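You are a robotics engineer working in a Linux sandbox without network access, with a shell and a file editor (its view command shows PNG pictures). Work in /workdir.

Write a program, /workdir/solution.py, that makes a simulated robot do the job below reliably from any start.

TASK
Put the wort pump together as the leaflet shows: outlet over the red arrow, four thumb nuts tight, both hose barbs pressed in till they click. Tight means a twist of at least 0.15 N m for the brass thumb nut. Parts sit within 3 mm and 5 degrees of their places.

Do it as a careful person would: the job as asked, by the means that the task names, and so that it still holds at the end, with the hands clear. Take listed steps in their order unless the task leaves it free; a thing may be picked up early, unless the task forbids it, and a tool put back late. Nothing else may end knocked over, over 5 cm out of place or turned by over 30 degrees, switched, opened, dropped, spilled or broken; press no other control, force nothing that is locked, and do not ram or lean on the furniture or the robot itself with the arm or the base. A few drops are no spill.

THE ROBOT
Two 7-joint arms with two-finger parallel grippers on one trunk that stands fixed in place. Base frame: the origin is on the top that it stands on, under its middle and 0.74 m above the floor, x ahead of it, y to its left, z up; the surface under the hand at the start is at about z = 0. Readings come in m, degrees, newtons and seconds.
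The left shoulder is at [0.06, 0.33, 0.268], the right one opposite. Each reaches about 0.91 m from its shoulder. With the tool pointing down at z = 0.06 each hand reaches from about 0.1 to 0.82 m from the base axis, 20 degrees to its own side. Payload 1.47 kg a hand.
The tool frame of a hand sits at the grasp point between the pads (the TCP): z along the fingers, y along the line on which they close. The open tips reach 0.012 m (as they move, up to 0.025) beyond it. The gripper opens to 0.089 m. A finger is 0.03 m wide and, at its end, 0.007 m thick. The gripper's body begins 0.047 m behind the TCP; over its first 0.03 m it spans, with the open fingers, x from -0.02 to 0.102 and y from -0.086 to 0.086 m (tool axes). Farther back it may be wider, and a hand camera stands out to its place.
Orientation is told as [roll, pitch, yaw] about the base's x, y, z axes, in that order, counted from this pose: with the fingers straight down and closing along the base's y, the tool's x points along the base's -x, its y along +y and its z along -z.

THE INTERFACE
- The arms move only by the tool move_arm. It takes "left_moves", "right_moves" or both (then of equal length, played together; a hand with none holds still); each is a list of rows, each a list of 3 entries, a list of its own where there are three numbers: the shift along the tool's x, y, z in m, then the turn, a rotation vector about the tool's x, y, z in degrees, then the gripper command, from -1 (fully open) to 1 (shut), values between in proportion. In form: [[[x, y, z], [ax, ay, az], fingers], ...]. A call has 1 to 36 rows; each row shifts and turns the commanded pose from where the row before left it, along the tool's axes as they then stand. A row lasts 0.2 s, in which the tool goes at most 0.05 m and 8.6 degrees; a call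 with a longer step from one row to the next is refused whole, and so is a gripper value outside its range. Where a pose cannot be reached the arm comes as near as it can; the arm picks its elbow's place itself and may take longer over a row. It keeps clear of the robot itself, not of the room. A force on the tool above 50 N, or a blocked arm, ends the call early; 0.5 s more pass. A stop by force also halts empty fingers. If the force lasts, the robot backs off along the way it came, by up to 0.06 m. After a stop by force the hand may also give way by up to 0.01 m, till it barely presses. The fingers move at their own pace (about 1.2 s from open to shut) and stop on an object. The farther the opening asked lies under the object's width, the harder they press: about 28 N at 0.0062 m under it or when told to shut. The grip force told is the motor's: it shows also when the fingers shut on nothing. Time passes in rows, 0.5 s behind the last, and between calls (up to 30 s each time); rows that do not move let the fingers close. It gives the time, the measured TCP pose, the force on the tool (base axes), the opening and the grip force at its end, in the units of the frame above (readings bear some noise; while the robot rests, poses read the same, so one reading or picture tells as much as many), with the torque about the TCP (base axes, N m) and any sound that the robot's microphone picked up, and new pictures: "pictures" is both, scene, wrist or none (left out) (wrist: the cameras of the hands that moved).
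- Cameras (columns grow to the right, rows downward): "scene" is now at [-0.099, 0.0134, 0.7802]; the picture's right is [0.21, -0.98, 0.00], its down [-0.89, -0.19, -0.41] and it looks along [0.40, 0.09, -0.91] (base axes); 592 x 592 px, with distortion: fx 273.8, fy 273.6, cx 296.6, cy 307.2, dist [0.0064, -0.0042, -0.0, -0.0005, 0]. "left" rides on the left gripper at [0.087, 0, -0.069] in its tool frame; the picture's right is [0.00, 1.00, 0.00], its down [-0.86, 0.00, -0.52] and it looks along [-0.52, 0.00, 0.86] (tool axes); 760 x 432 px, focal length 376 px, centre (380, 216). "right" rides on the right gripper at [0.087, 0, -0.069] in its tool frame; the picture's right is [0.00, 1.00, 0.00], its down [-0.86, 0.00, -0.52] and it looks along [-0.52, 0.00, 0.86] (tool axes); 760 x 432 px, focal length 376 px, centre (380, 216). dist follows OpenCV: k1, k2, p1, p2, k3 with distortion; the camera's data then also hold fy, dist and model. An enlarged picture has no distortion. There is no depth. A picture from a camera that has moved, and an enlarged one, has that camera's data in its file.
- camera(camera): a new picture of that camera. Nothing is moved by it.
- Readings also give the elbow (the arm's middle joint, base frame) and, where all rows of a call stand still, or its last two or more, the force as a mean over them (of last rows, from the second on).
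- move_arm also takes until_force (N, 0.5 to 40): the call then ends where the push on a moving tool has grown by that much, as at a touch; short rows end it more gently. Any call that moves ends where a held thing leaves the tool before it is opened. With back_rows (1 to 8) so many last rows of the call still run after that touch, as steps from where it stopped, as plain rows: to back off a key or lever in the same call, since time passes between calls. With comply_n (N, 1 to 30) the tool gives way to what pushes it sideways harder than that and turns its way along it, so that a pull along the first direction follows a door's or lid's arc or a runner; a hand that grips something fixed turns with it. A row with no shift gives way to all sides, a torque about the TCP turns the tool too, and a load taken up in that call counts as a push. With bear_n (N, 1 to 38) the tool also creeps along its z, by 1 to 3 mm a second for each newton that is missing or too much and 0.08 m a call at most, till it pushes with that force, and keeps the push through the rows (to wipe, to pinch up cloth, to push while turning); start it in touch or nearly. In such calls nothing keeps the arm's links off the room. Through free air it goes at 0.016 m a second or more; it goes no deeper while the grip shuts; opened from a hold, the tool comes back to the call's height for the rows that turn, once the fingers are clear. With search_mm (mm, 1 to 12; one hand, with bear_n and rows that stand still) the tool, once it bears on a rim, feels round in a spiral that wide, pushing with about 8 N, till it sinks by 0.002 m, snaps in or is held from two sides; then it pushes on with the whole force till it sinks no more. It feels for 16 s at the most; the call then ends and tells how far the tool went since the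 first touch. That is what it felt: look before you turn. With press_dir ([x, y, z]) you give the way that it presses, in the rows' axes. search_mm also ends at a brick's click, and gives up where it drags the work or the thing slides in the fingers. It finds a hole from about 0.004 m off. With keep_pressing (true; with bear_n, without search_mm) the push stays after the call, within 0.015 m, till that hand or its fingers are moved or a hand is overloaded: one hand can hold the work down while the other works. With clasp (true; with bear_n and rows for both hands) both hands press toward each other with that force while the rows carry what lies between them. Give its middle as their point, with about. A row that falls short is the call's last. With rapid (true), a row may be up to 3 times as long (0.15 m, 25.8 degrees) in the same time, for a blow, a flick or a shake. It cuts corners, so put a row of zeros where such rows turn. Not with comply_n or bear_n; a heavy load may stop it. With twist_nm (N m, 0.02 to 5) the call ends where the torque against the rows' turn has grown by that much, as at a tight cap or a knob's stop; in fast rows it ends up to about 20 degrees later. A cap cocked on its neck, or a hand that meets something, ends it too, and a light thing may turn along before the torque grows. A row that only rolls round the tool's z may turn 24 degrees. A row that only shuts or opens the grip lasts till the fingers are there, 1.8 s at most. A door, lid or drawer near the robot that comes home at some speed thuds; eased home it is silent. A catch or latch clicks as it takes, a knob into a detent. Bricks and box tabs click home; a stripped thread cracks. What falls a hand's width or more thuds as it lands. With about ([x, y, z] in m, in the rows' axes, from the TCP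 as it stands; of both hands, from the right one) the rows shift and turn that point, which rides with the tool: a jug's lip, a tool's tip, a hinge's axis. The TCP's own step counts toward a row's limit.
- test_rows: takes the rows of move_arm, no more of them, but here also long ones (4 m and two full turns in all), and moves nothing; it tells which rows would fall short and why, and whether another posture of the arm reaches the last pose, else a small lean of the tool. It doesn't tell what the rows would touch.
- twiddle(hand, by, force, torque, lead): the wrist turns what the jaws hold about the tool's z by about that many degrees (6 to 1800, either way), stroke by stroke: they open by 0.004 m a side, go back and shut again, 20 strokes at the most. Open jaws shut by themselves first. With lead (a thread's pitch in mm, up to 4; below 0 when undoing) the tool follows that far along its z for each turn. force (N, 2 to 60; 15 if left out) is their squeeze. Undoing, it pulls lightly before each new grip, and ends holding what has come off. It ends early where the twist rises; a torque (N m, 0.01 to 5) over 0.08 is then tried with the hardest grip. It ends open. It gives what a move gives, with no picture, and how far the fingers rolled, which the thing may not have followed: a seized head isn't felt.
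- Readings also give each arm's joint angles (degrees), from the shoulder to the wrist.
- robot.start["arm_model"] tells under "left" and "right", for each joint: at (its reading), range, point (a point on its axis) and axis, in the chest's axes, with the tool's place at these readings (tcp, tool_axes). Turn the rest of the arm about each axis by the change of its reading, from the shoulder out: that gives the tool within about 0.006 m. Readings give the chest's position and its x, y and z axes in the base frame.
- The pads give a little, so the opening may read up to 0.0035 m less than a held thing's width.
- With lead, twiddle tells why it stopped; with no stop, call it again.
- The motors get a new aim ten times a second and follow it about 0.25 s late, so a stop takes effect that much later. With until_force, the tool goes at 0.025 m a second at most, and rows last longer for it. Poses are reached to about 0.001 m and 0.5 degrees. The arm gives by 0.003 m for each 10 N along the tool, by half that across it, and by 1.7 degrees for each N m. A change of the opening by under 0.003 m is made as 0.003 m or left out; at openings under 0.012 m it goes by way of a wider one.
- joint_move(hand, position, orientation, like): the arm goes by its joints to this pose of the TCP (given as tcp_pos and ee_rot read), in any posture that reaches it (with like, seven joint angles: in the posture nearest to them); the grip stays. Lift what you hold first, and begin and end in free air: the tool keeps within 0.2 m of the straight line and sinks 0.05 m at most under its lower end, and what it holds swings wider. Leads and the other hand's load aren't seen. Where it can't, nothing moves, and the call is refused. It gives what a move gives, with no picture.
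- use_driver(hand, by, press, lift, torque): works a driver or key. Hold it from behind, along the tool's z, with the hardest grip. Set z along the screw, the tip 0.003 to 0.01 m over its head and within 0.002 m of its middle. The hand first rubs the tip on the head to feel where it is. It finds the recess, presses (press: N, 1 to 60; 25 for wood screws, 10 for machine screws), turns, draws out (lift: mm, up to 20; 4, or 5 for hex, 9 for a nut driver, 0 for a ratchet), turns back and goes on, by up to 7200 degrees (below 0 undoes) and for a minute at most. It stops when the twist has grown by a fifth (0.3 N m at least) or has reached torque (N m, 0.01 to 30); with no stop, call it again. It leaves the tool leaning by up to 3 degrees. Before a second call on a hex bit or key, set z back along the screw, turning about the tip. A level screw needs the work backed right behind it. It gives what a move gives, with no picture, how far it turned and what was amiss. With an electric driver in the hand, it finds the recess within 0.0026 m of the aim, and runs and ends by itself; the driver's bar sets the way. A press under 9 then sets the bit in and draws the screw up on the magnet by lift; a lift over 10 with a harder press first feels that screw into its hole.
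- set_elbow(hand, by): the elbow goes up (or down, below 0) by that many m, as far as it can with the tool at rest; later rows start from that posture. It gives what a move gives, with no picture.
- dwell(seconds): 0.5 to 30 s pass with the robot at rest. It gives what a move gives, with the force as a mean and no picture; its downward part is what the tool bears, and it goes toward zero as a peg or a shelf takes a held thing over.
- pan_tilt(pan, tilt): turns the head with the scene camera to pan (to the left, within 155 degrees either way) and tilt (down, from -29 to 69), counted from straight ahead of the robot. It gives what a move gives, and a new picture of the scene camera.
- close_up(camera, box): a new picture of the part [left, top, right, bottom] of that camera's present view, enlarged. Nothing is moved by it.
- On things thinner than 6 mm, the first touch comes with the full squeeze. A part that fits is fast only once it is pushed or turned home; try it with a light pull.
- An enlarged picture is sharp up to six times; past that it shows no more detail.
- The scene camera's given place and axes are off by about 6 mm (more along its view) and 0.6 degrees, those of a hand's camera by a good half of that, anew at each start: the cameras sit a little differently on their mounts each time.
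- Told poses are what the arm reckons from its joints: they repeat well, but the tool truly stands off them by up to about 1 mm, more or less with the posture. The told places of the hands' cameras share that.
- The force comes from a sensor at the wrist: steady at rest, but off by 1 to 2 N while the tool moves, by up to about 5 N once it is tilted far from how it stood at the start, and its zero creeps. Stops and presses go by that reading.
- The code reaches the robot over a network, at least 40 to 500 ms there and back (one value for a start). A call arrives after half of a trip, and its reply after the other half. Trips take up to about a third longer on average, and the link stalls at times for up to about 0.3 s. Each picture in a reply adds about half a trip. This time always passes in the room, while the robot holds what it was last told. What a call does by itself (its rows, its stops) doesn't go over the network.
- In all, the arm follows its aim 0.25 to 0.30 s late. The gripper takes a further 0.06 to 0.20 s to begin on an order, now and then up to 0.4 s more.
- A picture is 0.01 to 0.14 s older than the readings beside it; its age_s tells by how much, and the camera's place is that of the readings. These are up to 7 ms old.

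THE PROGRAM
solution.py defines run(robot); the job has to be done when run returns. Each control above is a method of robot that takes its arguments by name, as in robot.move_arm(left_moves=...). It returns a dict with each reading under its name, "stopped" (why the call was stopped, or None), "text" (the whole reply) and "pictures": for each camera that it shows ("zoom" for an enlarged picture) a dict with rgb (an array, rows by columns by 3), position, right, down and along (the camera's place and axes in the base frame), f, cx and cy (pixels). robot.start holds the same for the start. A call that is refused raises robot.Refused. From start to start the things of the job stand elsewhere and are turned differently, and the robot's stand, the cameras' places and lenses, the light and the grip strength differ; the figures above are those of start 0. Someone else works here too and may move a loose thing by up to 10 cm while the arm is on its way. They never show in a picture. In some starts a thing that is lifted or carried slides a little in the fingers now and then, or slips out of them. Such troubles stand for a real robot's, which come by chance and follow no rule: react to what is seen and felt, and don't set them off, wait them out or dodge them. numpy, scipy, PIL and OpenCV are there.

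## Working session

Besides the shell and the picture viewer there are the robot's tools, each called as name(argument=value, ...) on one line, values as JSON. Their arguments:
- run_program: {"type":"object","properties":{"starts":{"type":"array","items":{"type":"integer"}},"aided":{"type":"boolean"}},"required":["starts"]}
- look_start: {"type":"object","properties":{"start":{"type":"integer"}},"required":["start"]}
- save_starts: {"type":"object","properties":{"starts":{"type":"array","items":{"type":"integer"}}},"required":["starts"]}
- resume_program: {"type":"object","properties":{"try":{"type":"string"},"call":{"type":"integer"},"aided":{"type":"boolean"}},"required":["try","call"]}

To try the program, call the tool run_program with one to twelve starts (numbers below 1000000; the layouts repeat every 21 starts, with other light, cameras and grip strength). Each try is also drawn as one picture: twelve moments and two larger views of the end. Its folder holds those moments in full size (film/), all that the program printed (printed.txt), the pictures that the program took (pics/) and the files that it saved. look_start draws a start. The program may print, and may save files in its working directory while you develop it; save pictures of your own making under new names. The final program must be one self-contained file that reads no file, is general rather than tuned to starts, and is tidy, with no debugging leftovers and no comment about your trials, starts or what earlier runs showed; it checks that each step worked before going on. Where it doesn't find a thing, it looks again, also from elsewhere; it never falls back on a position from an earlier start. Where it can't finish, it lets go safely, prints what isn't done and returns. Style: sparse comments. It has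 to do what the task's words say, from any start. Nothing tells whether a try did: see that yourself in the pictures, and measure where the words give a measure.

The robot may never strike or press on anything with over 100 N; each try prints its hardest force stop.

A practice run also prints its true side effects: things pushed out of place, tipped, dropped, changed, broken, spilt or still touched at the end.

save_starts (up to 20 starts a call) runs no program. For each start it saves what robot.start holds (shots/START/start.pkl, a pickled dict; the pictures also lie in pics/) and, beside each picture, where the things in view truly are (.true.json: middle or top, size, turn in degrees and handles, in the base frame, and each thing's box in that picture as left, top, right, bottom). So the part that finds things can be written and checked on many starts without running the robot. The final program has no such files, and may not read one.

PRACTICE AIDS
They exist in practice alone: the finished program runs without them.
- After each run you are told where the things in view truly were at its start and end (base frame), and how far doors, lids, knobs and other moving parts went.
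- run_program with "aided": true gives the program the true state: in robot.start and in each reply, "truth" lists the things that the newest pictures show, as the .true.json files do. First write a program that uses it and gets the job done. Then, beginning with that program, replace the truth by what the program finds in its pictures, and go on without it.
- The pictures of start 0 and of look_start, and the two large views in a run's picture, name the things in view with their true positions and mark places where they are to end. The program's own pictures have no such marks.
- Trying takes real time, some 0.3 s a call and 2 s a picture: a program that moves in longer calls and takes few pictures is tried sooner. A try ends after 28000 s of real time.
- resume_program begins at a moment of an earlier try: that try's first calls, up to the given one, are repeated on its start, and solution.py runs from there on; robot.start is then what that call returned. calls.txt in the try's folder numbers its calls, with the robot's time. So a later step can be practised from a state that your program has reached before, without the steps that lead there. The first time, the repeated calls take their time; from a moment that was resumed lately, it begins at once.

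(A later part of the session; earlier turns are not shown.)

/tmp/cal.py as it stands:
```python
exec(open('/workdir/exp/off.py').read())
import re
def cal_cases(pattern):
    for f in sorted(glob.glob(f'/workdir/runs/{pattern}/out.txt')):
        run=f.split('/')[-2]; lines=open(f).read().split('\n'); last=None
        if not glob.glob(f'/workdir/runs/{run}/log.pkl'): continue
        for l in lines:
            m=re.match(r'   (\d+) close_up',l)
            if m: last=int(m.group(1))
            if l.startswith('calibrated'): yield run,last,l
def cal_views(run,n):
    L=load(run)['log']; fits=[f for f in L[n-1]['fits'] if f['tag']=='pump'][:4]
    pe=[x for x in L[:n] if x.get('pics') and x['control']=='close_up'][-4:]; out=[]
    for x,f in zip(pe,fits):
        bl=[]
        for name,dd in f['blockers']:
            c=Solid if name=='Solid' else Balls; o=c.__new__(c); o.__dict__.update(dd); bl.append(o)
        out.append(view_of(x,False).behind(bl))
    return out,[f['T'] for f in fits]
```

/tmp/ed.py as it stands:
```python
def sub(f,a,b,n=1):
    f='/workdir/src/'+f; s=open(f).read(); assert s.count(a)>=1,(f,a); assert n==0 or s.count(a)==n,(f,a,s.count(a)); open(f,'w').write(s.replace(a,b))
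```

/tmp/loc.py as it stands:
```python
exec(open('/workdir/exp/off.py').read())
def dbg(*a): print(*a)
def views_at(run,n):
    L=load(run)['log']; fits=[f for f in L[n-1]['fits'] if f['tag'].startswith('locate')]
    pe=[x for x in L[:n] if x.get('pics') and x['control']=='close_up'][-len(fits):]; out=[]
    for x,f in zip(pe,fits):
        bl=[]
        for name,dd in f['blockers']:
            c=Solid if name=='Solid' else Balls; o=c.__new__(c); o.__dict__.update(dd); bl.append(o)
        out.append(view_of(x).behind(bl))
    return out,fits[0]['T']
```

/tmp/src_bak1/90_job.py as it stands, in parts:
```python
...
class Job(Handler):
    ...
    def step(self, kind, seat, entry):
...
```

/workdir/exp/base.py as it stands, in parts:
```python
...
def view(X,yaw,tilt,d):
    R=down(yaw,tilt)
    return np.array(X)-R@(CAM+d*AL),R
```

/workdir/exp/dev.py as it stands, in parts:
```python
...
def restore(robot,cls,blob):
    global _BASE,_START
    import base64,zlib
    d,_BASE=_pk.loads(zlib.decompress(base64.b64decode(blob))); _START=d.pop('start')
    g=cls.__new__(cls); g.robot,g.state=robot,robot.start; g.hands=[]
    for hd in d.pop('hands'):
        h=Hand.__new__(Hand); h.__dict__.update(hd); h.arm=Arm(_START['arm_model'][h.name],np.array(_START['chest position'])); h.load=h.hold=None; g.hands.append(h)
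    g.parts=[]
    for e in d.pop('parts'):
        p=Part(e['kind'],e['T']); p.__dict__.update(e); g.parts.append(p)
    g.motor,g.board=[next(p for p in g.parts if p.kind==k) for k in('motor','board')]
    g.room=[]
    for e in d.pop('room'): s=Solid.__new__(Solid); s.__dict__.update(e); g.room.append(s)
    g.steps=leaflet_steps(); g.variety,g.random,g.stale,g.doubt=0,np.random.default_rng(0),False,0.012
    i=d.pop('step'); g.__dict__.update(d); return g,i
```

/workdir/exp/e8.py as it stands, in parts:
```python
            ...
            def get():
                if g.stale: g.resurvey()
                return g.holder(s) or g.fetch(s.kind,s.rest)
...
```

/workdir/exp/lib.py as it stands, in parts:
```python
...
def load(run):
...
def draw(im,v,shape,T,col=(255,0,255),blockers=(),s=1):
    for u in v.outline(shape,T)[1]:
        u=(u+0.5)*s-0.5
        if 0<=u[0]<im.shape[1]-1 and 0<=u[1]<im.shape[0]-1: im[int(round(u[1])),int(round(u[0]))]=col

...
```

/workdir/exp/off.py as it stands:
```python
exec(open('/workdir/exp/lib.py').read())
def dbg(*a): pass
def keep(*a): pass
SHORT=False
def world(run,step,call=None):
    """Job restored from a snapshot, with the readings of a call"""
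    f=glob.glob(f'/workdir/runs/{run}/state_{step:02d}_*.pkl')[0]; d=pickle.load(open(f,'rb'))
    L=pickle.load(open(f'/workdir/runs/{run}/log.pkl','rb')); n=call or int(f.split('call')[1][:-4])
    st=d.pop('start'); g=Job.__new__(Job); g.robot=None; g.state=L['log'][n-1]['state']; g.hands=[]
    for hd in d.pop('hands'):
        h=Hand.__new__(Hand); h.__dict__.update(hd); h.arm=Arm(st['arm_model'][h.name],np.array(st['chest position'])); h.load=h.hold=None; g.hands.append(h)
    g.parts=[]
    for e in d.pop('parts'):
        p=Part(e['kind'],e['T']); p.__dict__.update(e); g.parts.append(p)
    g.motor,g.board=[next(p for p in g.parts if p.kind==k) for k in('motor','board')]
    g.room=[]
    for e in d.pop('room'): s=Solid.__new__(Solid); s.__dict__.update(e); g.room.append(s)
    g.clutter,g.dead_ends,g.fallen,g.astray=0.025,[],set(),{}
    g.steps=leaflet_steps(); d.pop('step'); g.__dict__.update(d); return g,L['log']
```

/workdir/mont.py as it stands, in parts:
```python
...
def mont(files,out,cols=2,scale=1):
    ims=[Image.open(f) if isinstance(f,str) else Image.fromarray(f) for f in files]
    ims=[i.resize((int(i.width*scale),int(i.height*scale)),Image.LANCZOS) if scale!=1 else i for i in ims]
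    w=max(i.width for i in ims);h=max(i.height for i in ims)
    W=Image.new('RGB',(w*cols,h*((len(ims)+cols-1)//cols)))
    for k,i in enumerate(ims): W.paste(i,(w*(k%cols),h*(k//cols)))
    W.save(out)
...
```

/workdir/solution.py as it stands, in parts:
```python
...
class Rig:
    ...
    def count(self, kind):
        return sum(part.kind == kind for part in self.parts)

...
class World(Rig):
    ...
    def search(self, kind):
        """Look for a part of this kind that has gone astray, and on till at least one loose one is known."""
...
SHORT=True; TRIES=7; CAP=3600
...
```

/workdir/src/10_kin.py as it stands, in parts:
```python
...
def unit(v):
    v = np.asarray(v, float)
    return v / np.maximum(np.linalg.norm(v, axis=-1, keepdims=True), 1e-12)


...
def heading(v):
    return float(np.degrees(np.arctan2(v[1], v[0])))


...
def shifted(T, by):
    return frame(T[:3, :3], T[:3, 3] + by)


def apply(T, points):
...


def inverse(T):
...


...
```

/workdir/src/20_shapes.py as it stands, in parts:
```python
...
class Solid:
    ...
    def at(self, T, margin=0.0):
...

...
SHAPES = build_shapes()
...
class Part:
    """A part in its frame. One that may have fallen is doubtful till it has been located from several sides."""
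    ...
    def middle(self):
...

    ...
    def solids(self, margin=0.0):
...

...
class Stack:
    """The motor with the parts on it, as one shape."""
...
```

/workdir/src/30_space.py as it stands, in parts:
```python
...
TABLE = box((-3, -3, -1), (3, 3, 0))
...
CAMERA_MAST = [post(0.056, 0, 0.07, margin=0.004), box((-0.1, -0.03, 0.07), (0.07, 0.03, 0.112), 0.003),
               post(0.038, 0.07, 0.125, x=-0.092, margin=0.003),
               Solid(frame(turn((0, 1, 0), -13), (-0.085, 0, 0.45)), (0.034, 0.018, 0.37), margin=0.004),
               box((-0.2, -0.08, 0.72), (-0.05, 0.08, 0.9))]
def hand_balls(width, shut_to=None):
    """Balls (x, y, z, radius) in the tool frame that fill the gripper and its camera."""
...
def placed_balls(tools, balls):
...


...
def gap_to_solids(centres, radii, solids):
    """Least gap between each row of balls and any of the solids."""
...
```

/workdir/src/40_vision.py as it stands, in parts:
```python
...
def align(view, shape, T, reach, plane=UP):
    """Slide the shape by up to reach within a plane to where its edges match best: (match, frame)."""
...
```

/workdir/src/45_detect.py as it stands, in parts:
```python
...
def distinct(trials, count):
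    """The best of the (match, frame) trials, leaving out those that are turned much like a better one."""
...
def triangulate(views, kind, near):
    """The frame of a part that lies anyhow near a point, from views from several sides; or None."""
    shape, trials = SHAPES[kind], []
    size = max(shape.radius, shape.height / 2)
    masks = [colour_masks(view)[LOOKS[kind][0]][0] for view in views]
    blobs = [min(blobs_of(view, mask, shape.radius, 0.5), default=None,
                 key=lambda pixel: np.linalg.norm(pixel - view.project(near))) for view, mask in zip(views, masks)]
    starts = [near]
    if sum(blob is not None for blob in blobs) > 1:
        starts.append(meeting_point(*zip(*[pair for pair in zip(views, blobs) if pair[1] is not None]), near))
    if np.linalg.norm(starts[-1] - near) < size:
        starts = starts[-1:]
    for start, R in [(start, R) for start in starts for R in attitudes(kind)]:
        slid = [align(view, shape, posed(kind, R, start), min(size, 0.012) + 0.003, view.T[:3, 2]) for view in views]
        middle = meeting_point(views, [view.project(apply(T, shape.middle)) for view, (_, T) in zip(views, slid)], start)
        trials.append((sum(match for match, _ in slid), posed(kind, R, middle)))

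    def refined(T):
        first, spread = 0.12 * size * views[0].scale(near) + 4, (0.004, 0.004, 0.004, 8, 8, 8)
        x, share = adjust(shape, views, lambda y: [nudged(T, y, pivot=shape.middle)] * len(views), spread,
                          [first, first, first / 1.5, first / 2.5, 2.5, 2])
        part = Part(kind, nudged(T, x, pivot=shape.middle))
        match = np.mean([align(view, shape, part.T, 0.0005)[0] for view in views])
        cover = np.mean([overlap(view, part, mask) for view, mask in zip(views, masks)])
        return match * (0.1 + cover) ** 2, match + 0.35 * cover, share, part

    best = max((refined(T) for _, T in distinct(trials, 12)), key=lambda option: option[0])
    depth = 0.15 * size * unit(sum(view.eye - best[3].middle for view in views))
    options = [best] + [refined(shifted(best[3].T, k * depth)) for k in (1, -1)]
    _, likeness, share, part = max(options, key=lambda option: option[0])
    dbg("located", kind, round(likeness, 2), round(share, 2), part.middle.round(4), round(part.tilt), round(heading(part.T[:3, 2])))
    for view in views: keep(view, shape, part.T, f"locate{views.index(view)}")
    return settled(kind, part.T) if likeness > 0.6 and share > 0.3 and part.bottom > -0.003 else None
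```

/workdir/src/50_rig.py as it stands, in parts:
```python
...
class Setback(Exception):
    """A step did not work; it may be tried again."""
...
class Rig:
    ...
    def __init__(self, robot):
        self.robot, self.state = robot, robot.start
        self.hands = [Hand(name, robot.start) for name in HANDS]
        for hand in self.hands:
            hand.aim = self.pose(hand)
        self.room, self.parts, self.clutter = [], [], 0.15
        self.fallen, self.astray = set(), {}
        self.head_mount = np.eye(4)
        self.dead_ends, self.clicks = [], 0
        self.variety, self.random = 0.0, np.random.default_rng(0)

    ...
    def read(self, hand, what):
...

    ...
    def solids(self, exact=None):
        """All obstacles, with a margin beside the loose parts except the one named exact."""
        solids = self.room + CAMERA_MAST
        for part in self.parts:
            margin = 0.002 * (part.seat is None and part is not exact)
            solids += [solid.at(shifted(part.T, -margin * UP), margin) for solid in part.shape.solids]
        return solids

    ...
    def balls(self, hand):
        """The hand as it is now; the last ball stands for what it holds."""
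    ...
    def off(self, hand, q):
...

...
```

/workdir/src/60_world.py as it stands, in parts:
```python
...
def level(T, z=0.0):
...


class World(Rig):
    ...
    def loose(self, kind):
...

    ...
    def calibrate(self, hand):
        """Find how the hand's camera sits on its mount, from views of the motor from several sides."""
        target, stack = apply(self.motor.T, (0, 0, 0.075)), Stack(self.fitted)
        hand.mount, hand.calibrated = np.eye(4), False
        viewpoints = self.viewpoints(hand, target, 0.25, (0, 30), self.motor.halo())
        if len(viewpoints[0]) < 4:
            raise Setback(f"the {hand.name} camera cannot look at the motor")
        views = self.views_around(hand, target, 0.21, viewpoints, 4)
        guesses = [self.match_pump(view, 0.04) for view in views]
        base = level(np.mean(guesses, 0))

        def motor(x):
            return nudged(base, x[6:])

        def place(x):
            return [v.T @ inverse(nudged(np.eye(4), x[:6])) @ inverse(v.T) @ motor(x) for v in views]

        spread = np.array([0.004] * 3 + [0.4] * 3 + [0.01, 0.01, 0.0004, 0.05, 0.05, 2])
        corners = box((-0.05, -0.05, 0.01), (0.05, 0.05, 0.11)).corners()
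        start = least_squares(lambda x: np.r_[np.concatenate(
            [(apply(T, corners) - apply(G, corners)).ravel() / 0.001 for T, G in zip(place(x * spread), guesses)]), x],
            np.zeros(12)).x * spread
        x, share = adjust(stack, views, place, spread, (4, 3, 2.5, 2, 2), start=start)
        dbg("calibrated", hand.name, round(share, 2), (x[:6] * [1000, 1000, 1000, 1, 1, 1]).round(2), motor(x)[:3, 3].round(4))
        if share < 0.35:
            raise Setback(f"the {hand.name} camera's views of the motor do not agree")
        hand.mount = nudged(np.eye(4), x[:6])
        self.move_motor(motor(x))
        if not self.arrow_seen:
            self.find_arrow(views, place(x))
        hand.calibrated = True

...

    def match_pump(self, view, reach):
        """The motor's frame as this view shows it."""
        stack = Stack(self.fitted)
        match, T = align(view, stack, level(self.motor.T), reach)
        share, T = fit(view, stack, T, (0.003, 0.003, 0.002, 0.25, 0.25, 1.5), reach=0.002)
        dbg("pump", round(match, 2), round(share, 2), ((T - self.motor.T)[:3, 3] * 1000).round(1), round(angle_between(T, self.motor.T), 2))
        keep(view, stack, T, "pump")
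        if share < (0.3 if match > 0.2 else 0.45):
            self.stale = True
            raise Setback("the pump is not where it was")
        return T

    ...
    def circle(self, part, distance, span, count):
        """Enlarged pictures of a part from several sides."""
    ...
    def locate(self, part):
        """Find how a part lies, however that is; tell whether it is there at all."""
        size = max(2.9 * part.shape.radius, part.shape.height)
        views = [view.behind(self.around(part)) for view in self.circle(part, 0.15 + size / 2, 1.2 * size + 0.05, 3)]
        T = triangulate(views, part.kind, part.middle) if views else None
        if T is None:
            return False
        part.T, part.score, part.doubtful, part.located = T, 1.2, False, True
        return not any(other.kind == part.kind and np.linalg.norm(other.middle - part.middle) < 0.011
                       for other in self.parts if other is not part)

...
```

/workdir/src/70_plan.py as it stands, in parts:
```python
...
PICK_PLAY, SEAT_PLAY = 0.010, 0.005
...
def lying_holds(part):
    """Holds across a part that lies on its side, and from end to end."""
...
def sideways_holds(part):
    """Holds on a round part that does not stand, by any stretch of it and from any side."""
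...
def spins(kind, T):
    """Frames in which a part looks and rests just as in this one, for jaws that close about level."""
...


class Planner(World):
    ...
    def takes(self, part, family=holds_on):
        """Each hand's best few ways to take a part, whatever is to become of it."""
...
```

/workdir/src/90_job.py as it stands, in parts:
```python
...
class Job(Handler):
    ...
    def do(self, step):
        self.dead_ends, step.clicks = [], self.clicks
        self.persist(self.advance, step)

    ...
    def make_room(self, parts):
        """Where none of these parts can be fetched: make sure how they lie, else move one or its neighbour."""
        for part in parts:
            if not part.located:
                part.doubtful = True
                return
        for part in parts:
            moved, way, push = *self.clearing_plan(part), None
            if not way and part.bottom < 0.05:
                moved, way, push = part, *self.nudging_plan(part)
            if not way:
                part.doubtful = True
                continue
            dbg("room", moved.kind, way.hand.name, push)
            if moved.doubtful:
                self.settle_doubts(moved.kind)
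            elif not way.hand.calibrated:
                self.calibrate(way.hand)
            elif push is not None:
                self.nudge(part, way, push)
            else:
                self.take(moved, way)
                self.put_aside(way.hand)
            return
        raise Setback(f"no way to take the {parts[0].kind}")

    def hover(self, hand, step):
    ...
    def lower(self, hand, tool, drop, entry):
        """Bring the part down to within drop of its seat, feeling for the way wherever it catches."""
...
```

```bash
cd /workdir; python - <<'E'
exec(open('/tmp/ed.py').read())
sub('60_world.py',"guesses = [self.match_pump(view, 0.04) for view in views]","guesses = [self.match_pump(view, 0.04, np.linspace(-0.021, 0.021, 15)) for view in views]")
sub('60_world.py',"spread = np.array([0.004] * 3 + [0.4] * 3 + [0.01, 0.01, 0.0004, 0.05, 0.05, 2])","spread = np.array([0.004, 0.004, 0.007, 0.4, 0.4, 0.4, 0.01, 0.01, 0.0004, 0.05, 0.05, 2])")
sub('60_world.py',"(4, 3, 2.5, 2, 2), start=start)","(5, 4, 3, 2.5, 2, 2), start=start)")
sub('60_world.py',"        if share < 0.35:\n            raise Setback(f\"the {hand.name} camera's views","        if share < 0.6 - self.variety:\n            raise Setback(f\"the {hand.name} camera's views")
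sub('60_world.py',"""    def match_pump(self, view, reach):
        \"\"\"The motor's frame as this view shows it.\"\"\"
        stack = Stack(self.fitted)
        match, T = align(view, stack, level(self.motor.T), reach)
""","""    def match_pump(self, view, reach, heights=(0,)):
        \"\"\"The motor's frame as this view shows it.\"\"\"
        stack = Stack(self.fitted)
        match, T = max((align(view, stack, level(self.motor.T, z), reach) for z in heights), key=lambda trial: trial[0])
""")
sub('45_detect.py',"""    best = max((refined(T) for _, T in distinct(trials, 12)), key=lambda option: option[0])
    depth = 0.15 * size * unit(sum(view.eye - best[3].middle for view in views))
    options = [best] + [refined(shifted(best[3].T, k * depth)) for k in (1, -1)]
    _, likeness, share, part = max(options, key=lambda option: option[0])
""","""    _, likeness, share, part = max((refined(T) for _, T in distinct(trials, 12)), key=lambda option: option[0])
""")
E
grep -n "located housing" runs/031_start13[01]/out.txt | head -20; grep -n "^DROP" runs/031_start13[01]/out.txt; ls runs/031_start130/ov | grep locate0 | tr '\n' ' '
```

```text
runs/031_start130/out.txt:361:located housing 0.22 0.29 [0.2086 0.2111 0.1077] 11 -108
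runs/031_start130/out.txt:381:located housing 0.14 0.25 [0.1804 0.2279 0.0869] 50 23
runs/031_start130/out.txt:447:located housing 0.45 0.34 [-0.3262 -0.1357 -0.0019] 52 -135
runs/031_start130/out.txt:525:located housing 0.24 0.3 [0.2178 0.2161 0.1026] 45 -142
runs/031_start130/out.txt:536:located housing 0.29 0.23 [0.8144 0.451  0.0076] 50 43
runs/031_start131/out.txt:303:located housing 0.14 0.28 [ 0.183  -0.0813  0.1091] 30 -20
runs/031_start131/out.txt:315:located housing 0.35 0.28 [ 0.2724 -0.7333 -0.0206] 49 -90
runs/031_start131/out.txt:340:located housing 0.1 0.18 [ 0.1996 -0.0681  0.1179] 31 177
runs/031_start131/out.txt:355:located housing 0.22 0.31 [ 0.1802 -0.0968  0.1046] 28 119
runs/031_start131/out.txt:376:located housing 0.15 0.24 [ 0.1594 -0.0969  0.105 ] 46 3
runs/031_start131/out.txt:390:located housing 0.24 0.18 [-0.0114 -0.7494 -0.027 ] 48 -87
runs/031_start131/out.txt:415:located housing 0.32 0.3 [ 4.410e-01 -7.157e-01 -2.000e-04] 55 -90
runs/031_start131/out.txt:435:located housing 0.06 0.08 [ 0.7107 -0.5811  0.0946] 30 -153
runs/031_start131/out.txt:477:located housing 0.43 0.43 [ 0.1355 -0.7175 -0.003 ] 56 -90
runs/031_start131/out.txt:501:located housing 0.16 0.25 [ 0.2031 -0.0614  0.0804] 42 -85
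runs/031_start131/out.txt:524:located housing 0.38 0.36 [ 0.1748 -0.089   0.1155] 20 6
runs/031_start130/out.txt:56:DROP nut [0.158 0.209 0.234] 12
runs/031_start130/out.txt:123:DROP red barb [0.35  0.099 0.21 ] 45
runs/031_start130/out.txt:218:DROP cover [0.421 0.177 0.264] 0
runs/031_start130/out.txt:274:DROP impeller [0.263 0.139 0.229] 0
runs/031_start130/out.txt:333:DROP housing [0.206 0.209 0.192] 0
runs/031_start131/out.txt:73:DROP blue barb [ 0.382 -0.365  0.142] 60
runs/031_start131/out.txt:160:DROP cover [0.429 0.107 0.178] 0
runs/031_start131/out.txt:210:DROP shaft [ 0.386 -0.201  0.203] 0
runs/031_start131/out.txt:275:DROP housing [ 0.186 -0.086  0.193] 0
066_locate0.jpg 116_locate0.jpg 190_locate0.jpg 240_locate0.jpg 299_locate0.jpg 316_locate0.jpg 365_locate0.jpg 420_locate0.jpg 429_locate0.jpg 
```

```bash
cd /workdir; sed -i 's/min(size, 0.012) + 0.003, view.T\[:3, 2\])/reach, view.T[:3, 2])/; s/^    size = max(shape.radius, shape.height \/ 2)$/    size = max(shape.radius, shape.height \/ 2)\n    reach = max(min(size, 0.012), 0.7 * size) + 0.003/' src/45_detect.py; ls runs/031_start131/ov | grep locate0 | tr '\n' ' '; cat > /tmp/t4.py <<'E'
exec(open('/tmp/loc.py').read())
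ims=[]
for run,n in (('031_start130',299),('031_start130',316),('031_start130',420),('031_start131',252),('031_start131',286)):
    try: views,T=views_at(run,n)
    except Exception as e: print(run,n,'no',e); continue
    L=load(run)['log']; tr=[t for x in L[n-8:n] for t in (x.get('truth') or []) if 'housing' in t['name'] and 'seal' not in t['name']][-1:]
    print(run,n,[(t['centre'],t['foot_top_z'],t['tilt']) for t in tr], [round(float(np.linalg.norm(v.eye-Part('housing',T).middle)),3) for v in views])
    got=[]
    keep=lambda v,s,T,tag: got.append(T)
    t=time.time(); r=triangulate(views,'housing',Part('housing',T).middle); print(r is not None, round(time.time()-t,1))
    for k,v in enumerate(views):
        im=v.rgb.copy(); draw(im,v,SHAPES['housing'],got[0]); f=f'/tmp/o{len(ims)}.png'; cv2.imwrite(f,im[...,::-1]); ims.append(f)
mont(ims,'/tmp/m.png',3,0.6)
E
python /tmp/t4.py
```

```text
087_locate0.jpg 141_locate0.jpg 182_locate0.jpg 250_locate0.jpg 260_locate0.jpg 282_locate0.jpg 294_locate0.jpg 311_locate0.jpg 323_locate0.jpg 343_locate0.jpg 359_locate0.jpg 385_locate0.jpg 400_locate0.jpg 419_locate0.jpg 031_start130 299 [([0.196, 0.217, 0.133], [0.108, 0.158], 0)] [0.194, 0.199, 0.203]
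located housing 0.88 0.72 [0.2063 0.2071 0.1339] 0 151
True 45.0
031_start130 316 [([0.196, 0.217, 0.133], [0.108, 0.158], 0)] [0.212, 0.219, 0.222]
located housing 0.6 0.34 [0.2036 0.21   0.1345] 9 -54
False 45.7
031_start130 420 [([0.196, 0.217, 0.133], [0.108, 0.158], 0)] [0.202, 0.206, 0.215]
located housing 0.65 0.4 [0.206  0.211  0.1325] 5 -114
True 26.0
031_start131 252 no 'fits'
031_start131 286 no 'fits'
```

```bash
cd /workdir; sed -i "s/for run,n in (.*):/for run,n in (('031_start131',250),('031_start131',282)):/" /tmp/t4.py; python /tmp/t4.py
```

```text
031_start131 250 [([0.193, -0.078, 0.133], [0.108, 0.158], 0)] [0.194, 0.204, 0.195]
located housing 0.82 0.76 [ 0.1831 -0.0885  0.1342] 0 10
True 46.1
031_start131 282 [([0.179, -0.078, 0.114], [0.06, 0.168], 25)] [0.13, 0.141, 0.133]
located housing 0.48 0.32 [ 0.1748 -0.0909  0.1168] 14 34
False 26.9
```

View /tmp/m.png

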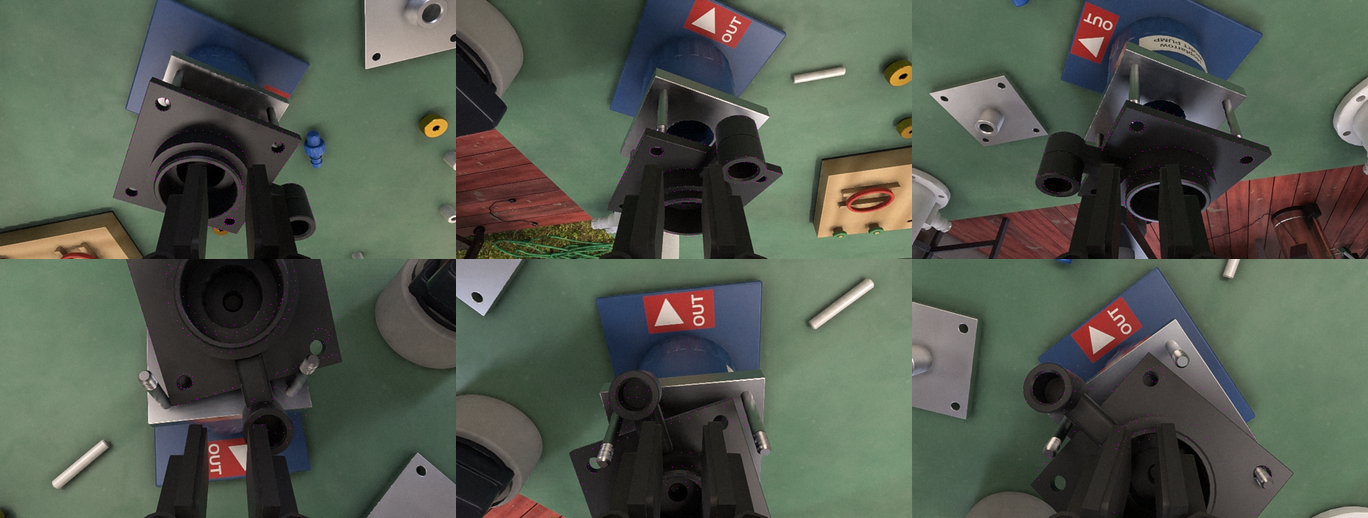

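```bash
cd /workdir; python - <<'E'
exec(open('/tmp/ed.py').read())
sub('60_world.py',"self.circle(part, 0.15 + size / 2, 1.2 * size + 0.05, 3)","self.circle(part, 0.14 + 0.8 * size, 1.2 * size + 0.05, 3)")
E
grep -n "located red barb\|^room\|SETBACK" runs/031_start134/out.txt | head -20
cat > /tmp/t5.py <<'E'
exec(open('/workdir/exp/off.py').read())
g,L=world('031_start134',20,180); g.random=np.random.default_rng(0); g.variety=0
p=g.loose('red barb')[0]; print(p.middle.round(3),p.tilt,heading(p.T[:3,2]), apply(inverse(g.leaflet),p.middle).round(4), heading(g.leaflet[:3,1]))
tr=[t for x in L[:180] for t in (x.get('truth') or []) if 'leaflet' in t['name'].lower()][-1:]; print(tr)
for m in (0.009,0.006,0.004,0.002,0.0):
    g.room[-1].margin=m; t=time.time()
    w=g.takes(p); print(m,[(x.hand.name,round(x.merit,2),round(x.hold.lean),x.hold.width) for x in w][:4],round(time.time()-t,1))
E
python /tmp/t5.py
```

```text
53:located red barb 0.66 0.84 [0.2598 0.0127 0.0116] 90 31
103:located red barb 0.55 0.74 [ 0.4026 -0.0809  0.0114] 90 -121
104:room red barb right [0.02892544 0.034472   0.        ]
124:located red barb 0.56 0.8 [ 0.4107 -0.0729  0.0114] 90 -138
125:room red barb right [0.02892544 0.034472   0.        ]
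149:located red barb 0.55 0.71 [ 0.4333 -0.0496  0.0113] 90 -145
150:SETBACK no way to take the red barb 
163:located red barb 0.55 0.62 [ 0.4332 -0.0497  0.0114] 90 -146
164:SETBACK no way to take the red barb 
176:located red barb 0.53 0.65 [ 0.4333 -0.0496  0.0113] 90 -145
177:SETBACK no way to take the red barb 
188:located red barb 0.55 0.61 [ 0.4336 -0.0498  0.011 ] 90 -146
189:SETBACK no way to take the red barb 
201:located red barb 0.52 0.66 [ 0.4335 -0.0496  0.0114] 90 -146
202:SETBACK no way to take the red barb 
215:located red barb 0.54 0.64 [ 0.4334 -0.0496  0.0115] 90 -146
216:SETBACK no way to take the red barb 
229:located red barb 0.53 0.66 [ 0.4335 -0.0496  0.0115] 90 -146
230:SETBACK no way to take the red barb 
[ 0.434 -0.05   0.011] 89.99999999999999 -145.5357843416541 [-0.0126 -0.0799  0.0063] 45.00000000000001
[]
0.009 [] 23.1
0.006 [] 23.5
0.004 [] 23.1
0.002 [] 23.3
0.0 [('left', np.float64(0.36), 114, 0.013), ('left', np.float64(0.19), 42, 0.013), ('left', np.float64(0.18), 114, 0.013), ('right', np.float64(0.39), 114, 0.013)] 23.8
```

```bash
cd /workdir; cat > /tmp/t5.py <<'E'
exec(open('/workdir/exp/off.py').read())
g,L=world('031_start134',20,180); g.random=np.random.default_rng(0); g.variety=0
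p=g.loose('red barb')[0]; g.room[-1].margin=0
rows=[]
for h in list(sideways_holds(p))+list(lying_holds(p)):
    tools=np.array([T @ inverse(h.T) for T in spins(p.kind,p.T)]); balls=hand_balls(h.width+PICK_PLAY,h.width)
    c=placed_balls(tools,balls)
    gl=gap_to_solids(c,balls[:,3],[g.room[-1]]); go=gap_to_solids(c,balls[:,3],g.solids(p)[:3]+g.solids(p)[4:]+[TABLE])
    for k in range(len(tools)):
        if go[k]>0 and tools[k][2,2]<-0.2: rows.append((round(gl[k]*1000,1),h.width,round(h.cost,2),round(float(np.degrees(np.arccos(-tools[k][2,2])))),round(go[k]*1000,1)))
rows.sort(reverse=True); print(len(rows)); print(rows[:12]); print([r for r in rows if r[1]>0.04][:8])
E
python /tmp/t5.py | sed 's/np.float64//g'; sed -n 1,232p src/20_shapes.py | grep -n "barb" 
```

```text
490
[((1.5), 0.013, 0.23, 63, (0.6)), ((1.5), 0.013, 0.23, 42, (1.2)), ((1.4), 0.013, 0.23, 52, (1.2)), ((1.4), 0.013, 0.23, 33, (1.1)), ((1.4), 0.013, 0.23, 33, (1.1)), ((0.5), 0.013, 0.23, 52, (1.2)), ((-0.0), 0.013, 0.2, 61, (3.3)), ((-0.0), 0.013, 0.2, 29, (3.1)), ((-0.0), 0.013, 0.2, 29, (3.1)), ((-0.1), 0.013, 0.2, 50, (3.2)), ((-0.1), 0.013, 0.2, 20, (3.0)), ((-0.1), 0.013, 0.2, 20, (3.0))]
[((-5.6), 0.045, 0.1, 20, (0.3)), ((-9.8), 0.045, 0.16, 20, (4.5)), ((-13.6), 0.045, 0.21, 20, (4.5)), ((-16.4), 0.045, 0.16, 10, (1.1)), ((-20.6), 0.045, 1.0, 15, (2.9)), ((-20.6), 0.045, 0.21, 10, (3.1)), ((-22.2), 0.045, 0.1, 10, (4.5)), ((-25.0), 0.045, 0.16, 10, (4.0))]
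149:    barb = Shape(45, 14).lathe((5.3, 0), (6.45, 1.1), (6.45, 12), (10, 12), (11, 13), (11, 23), (10, 24), (6.5, 24),
170:        "red barb": barb,
171:        "blue barb": barb,
177:          "red barb": 1, "blue barb": 1}
```

```bash
cd /workdir; sed -n 1,60p src/20_shapes.py; grep -n "self.room" src/*.py | cut -c1-150
```

```text
# ---------------------------------------------------------------- shapes

class Solid:
    """A box or a cylinder, given by a frame and half sizes, with or without a bore along its z."""

    def __init__(self, T, half, cylinder=False, margin=0.0, bore=0.0):
        self.T, self.half, self.cylinder, self.margin, self.bore = T, np.asarray(half, float), cylinder, margin, bore

    def at(self, T, margin=0.0):
        return Solid(T @ self.T, self.half, self.cylinder, self.margin + margin, self.bore)

    def local(self, points):
        return (points - self.T[:3, 3]) @ self.T[:3, :3]

    def distance(self, points):
        p = self.local(points)
        x, y, z = p[..., 0], p[..., 1], np.abs(p[..., 2]) - self.half[2]
        if self.cylinder:
            x = np.hypot(x, y) - self.half[0]
            y = np.minimum(x, 0)
        else:
            x, y = np.abs(x) - self.half[0], np.abs(y) - self.half[1]
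        outside = np.sqrt(np.maximum(x, 0) ** 2 + np.maximum(y, 0) ** 2 + np.maximum(z, 0) ** 2)
        distance = outside + np.minimum(np.maximum(np.maximum(x, y), z), 0)
        if self.bore:
            distance = np.maximum(distance, self.bore - np.hypot(p[..., 0], p[..., 1]))
        return distance - self.margin

    def hides(self, eye, points):
        """Which of the points this solid hides from the eye."""
        half = self.half + self.margin - np.minimum(0.0002, 0.4 * self.half)
        start = self.local(eye)
        ray = self.local(points) - start + 1e-12
        near, far = (-half - start) / ray, (half - start) / ray
        enter, leave = np.minimum(near, far), np.maximum(near, far)
        if self.cylinder:
            a, b = (ray[:, :2] ** 2).sum(1), ray[:, :2] @ start[:2]
            square = b * b - a * (start[:2] @ start[:2] - half[0] ** 2)
            root = np.sqrt(np.maximum(square, 0))
            enter[:, 0], leave[:, 0] = (-b - root) / a, (-b + root) / a
        enter, leave = np.maximum(enter.max(1), 0), np.minimum(leave.min(1), 1)
        if not self.bore:
            return enter < leave
        widest = np.maximum(*(np.linalg.norm(start[:2] + t[:, None] * ray[:, :2], axis=1) for t in (enter, leave)))
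        return (enter < leave) & (widest > self.bore + 0.0002)

    def corners(self):
        a = np.radians(np.arange(45, 405, 22.5 if self.cylinder else 90))
        ring = np.c_[np.cos(a), np.sin(a), np.ones_like(a)] * (1 if self.cylinder else (2 ** 0.5, 2 ** 0.5, 1))
        return apply(self.T, np.vstack([ring, ring * (1, 1, -1)]) * self.half)


class Balls:
    def __init__(self, centres, radii):
        self.centres, self.radii = centres, radii

    def hides(self, eye, points):
        rays, offsets = points - eye, self.centres - eye
src/50_rig.py:43:        self.room, self.parts, self.clutter = [], [], 0.15
src/50_rig.py:74:        solids = self.room + CAMERA_MAST
src/50_rig.py:250:        return q[gap_to_solids(centres[:, 6:], radii[6:], self.room + CAMERA_MAST) > 0.035]
src/50_rig.py:309:        things = self.room + CAMERA_MAST[:-1]
src/50_rig.py:325:        blockers = self.room + CAMERA_MAST[:-1] + [solid for part in self.parts for solid in part.solids()]
src/50_rig.py:376:        self.room = [s.at(self.bench) for s in [wall] + beside] + [sheet.at(self.leaflet)]
src/60_world.py:109:        room = gap_to_solids(spots[:, None], np.zeros(1), self.room + CAMERA_MAST + self.motor.solids())
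src/70_plan.py:298:            room = gap_to_solids(path[:, None], np.zeros(1), self.around(part) + self.room + CAMERA_MAST)
```

```bash
cd /workdir; python - <<'E'
exec(open('/tmp/ed.py').read())
sub('50_rig.py',"        solids = self.room + CAMERA_MAST\n","        solids = [solid.at(np.eye(4), -self.daring) for solid in self.room] + CAMERA_MAST\n")
sub('50_rig.py','''"""All obstacles, with a margin beside the loose parts except the one named exact."""''','''"""All obstacles, with a margin beside the loose parts except the one named exact. Daring cuts the room's."""''')
sub('50_rig.py',"self.variety, self.random = 0.0, np.random.default_rng(0)","self.variety, self.daring, self.random = 0.0, 0.0, np.random.default_rng(0)")
sub('90_job.py',"self.dead_ends, step.clicks = [], self.clicks","self.dead_ends, self.daring, step.clicks = [], 0.0, self.clicks")
sub('90_job.py',"""            return
        raise Setback(f"no way to take""","""            return
        self.daring = min(self.daring + 0.0045, 0.009)
        raise Setback(f"no way to take""")
E
sed -i 's/g.variety,g.random,g.stale,g.doubt=0,/g.daring=0; g.variety,g.random,g.stale,g.doubt=0,/' exp/dev.py
sed -i 's/g.clutter,g.dead_ends,g.fallen,g.astray=0.025/g.daring=0; g.clutter,g.dead_ends,g.fallen,g.astray=0.025/' exp/off.py
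grep -n "calls\|Hand.__new__" exp/dev.py | head -3; ls runs/031_start134/state*; sed -n 1,12p src/10_kin.py
```

```text
48:        h=Hand.__new__(Hand); h.__dict__.update(hd); h.arm=Arm(_START['arm_model'][h.name],np.array(_START['chest position'])); h.load=h.hold=None; g.hands.append(h)
runs/031_start134/state_00_call43.pkl
runs/031_start134/state_01_call192.pkl
runs/031_start134/state_20_call192.pkl
import copy
from contextlib import contextmanager, suppress
from dataclasses import dataclass
from itertools import product

import cv2
import numpy as np
from scipy.optimize import least_squares
from scipy.sparse.csgraph import dijkstra
from scipy.spatial.transform import Rotation

HANDS = ("left", "right")
```

```bash
cd /workdir; cat > final.py <<'E'
"""python final.py [out] -> tidy solution.py without development lines, and a lint report"""
import sys,glob,re,ast,builtins,collections
src=''.join(open(f).read() for f in sorted(glob.glob('/workdir/src/[1-9]*.py')))
lines=[l for l in src.split('\n') if not re.match(r'\s*(dbg\(|keep\(|if SHORT|for view in views: keep\()',l)]
out='\n'.join(lines).rstrip('\n')+'\n'
tree=ast.parse(out)
for i,l in enumerate(out.split('\n'),1):
    if len(l)>120: print('long',i,len(l),l.strip()[:60])
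    if re.search(r'\b(dbg|keep\(|SHORT|_tb|truth)\b',l): print('DEV',i,l)
    if l!=l.rstrip(): print('space',i)
loads=collections.Counter(n.id for n in ast.walk(tree) if isinstance(n,ast.Name) and isinstance(n.ctx,ast.Load))
attrs=collections.Counter(n.attr for n in ast.walk(tree) if isinstance(n,ast.Attribute) and isinstance(n.ctx,ast.Load))
top=set()
for n in tree.body:
    if isinstance(n,(ast.FunctionDef,ast.ClassDef)): top.add(n.name)
    elif isinstance(n,(ast.Import,ast.ImportFrom)): top|={(a.asname or a.name) for a in n.names}
    else: top|={x.id for x in ast.walk(n) if isinstance(x,ast.Name) and isinstance(x.ctx,ast.Store)}
print('unused top',[t for t in top if not loads[t] and t!='run'])
for c in [n for n in tree.body if isinstance(n,ast.ClassDef)]:
    print(*[f'unused method {c.name}.{f.name}\n' for f in c.body if isinstance(f,ast.FunctionDef) and not attrs[f.name] and not f.name.startswith('__')],end='')
print('unused attrs',{n.attr for n in ast.walk(tree) if isinstance(n,ast.Attribute) and isinstance(n.ctx,ast.Store) and not attrs[n.attr]})
funcs=[n for n in tree.body if isinstance(n,ast.FunctionDef)]+[f for c in tree.body if isinstance(c,ast.ClassDef) for f in c.body if isinstance(f,ast.FunctionDef)]
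for f in funcs:
    st={n.id for n in ast.walk(f) if isinstance(n,ast.Name) and isinstance(n.ctx,ast.Store)}|{a.arg for n in ast.walk(f) if isinstance(n,ast.arguments) for a in n.args+n.kwonlyargs+[x for x in(n.vararg,n.kwarg) if x]}|{n.name for n in ast.walk(f) if isinstance(n,(ast.FunctionDef,ast.ExceptHandler)) and n is not f and n.name}
    ld={n.id for n in ast.walk(f) if isinstance(n,ast.Name) and isinstance(n.ctx,ast.Load)}
    if st-ld-{'_','self'}: print('unused local',f.name,st-ld-{'_','self'})
    if ld-st-top-set(dir(builtins)): print('UNDEFINED',f.name,ld-st-top-set(dir(builtins)))
open(sys.argv[1] if len(sys.argv)>1 else '/workdir/solution.py','w').write(out); print(out.count('\n'),'lines')
E
python final.py /tmp/final.py
```

```text
long 996 121 middle = meeting_point(views, [view.project(apply(T, shape.m
long 1139 122 rows.append([(R.T @ shift / count).tolist(), np.degrees(R.T 
long 1854 122 return frames + [F @ frame(turn((1, 0, 0), 180), UP * shape.
long 2074 122 view = self.look(hand, part.middle, 1.3 * max(2.9 * shape.ra
unused top []
unused attrs set()
unused local measure {'match'}
unused local shaft_in {'match'}
2632 lines
```

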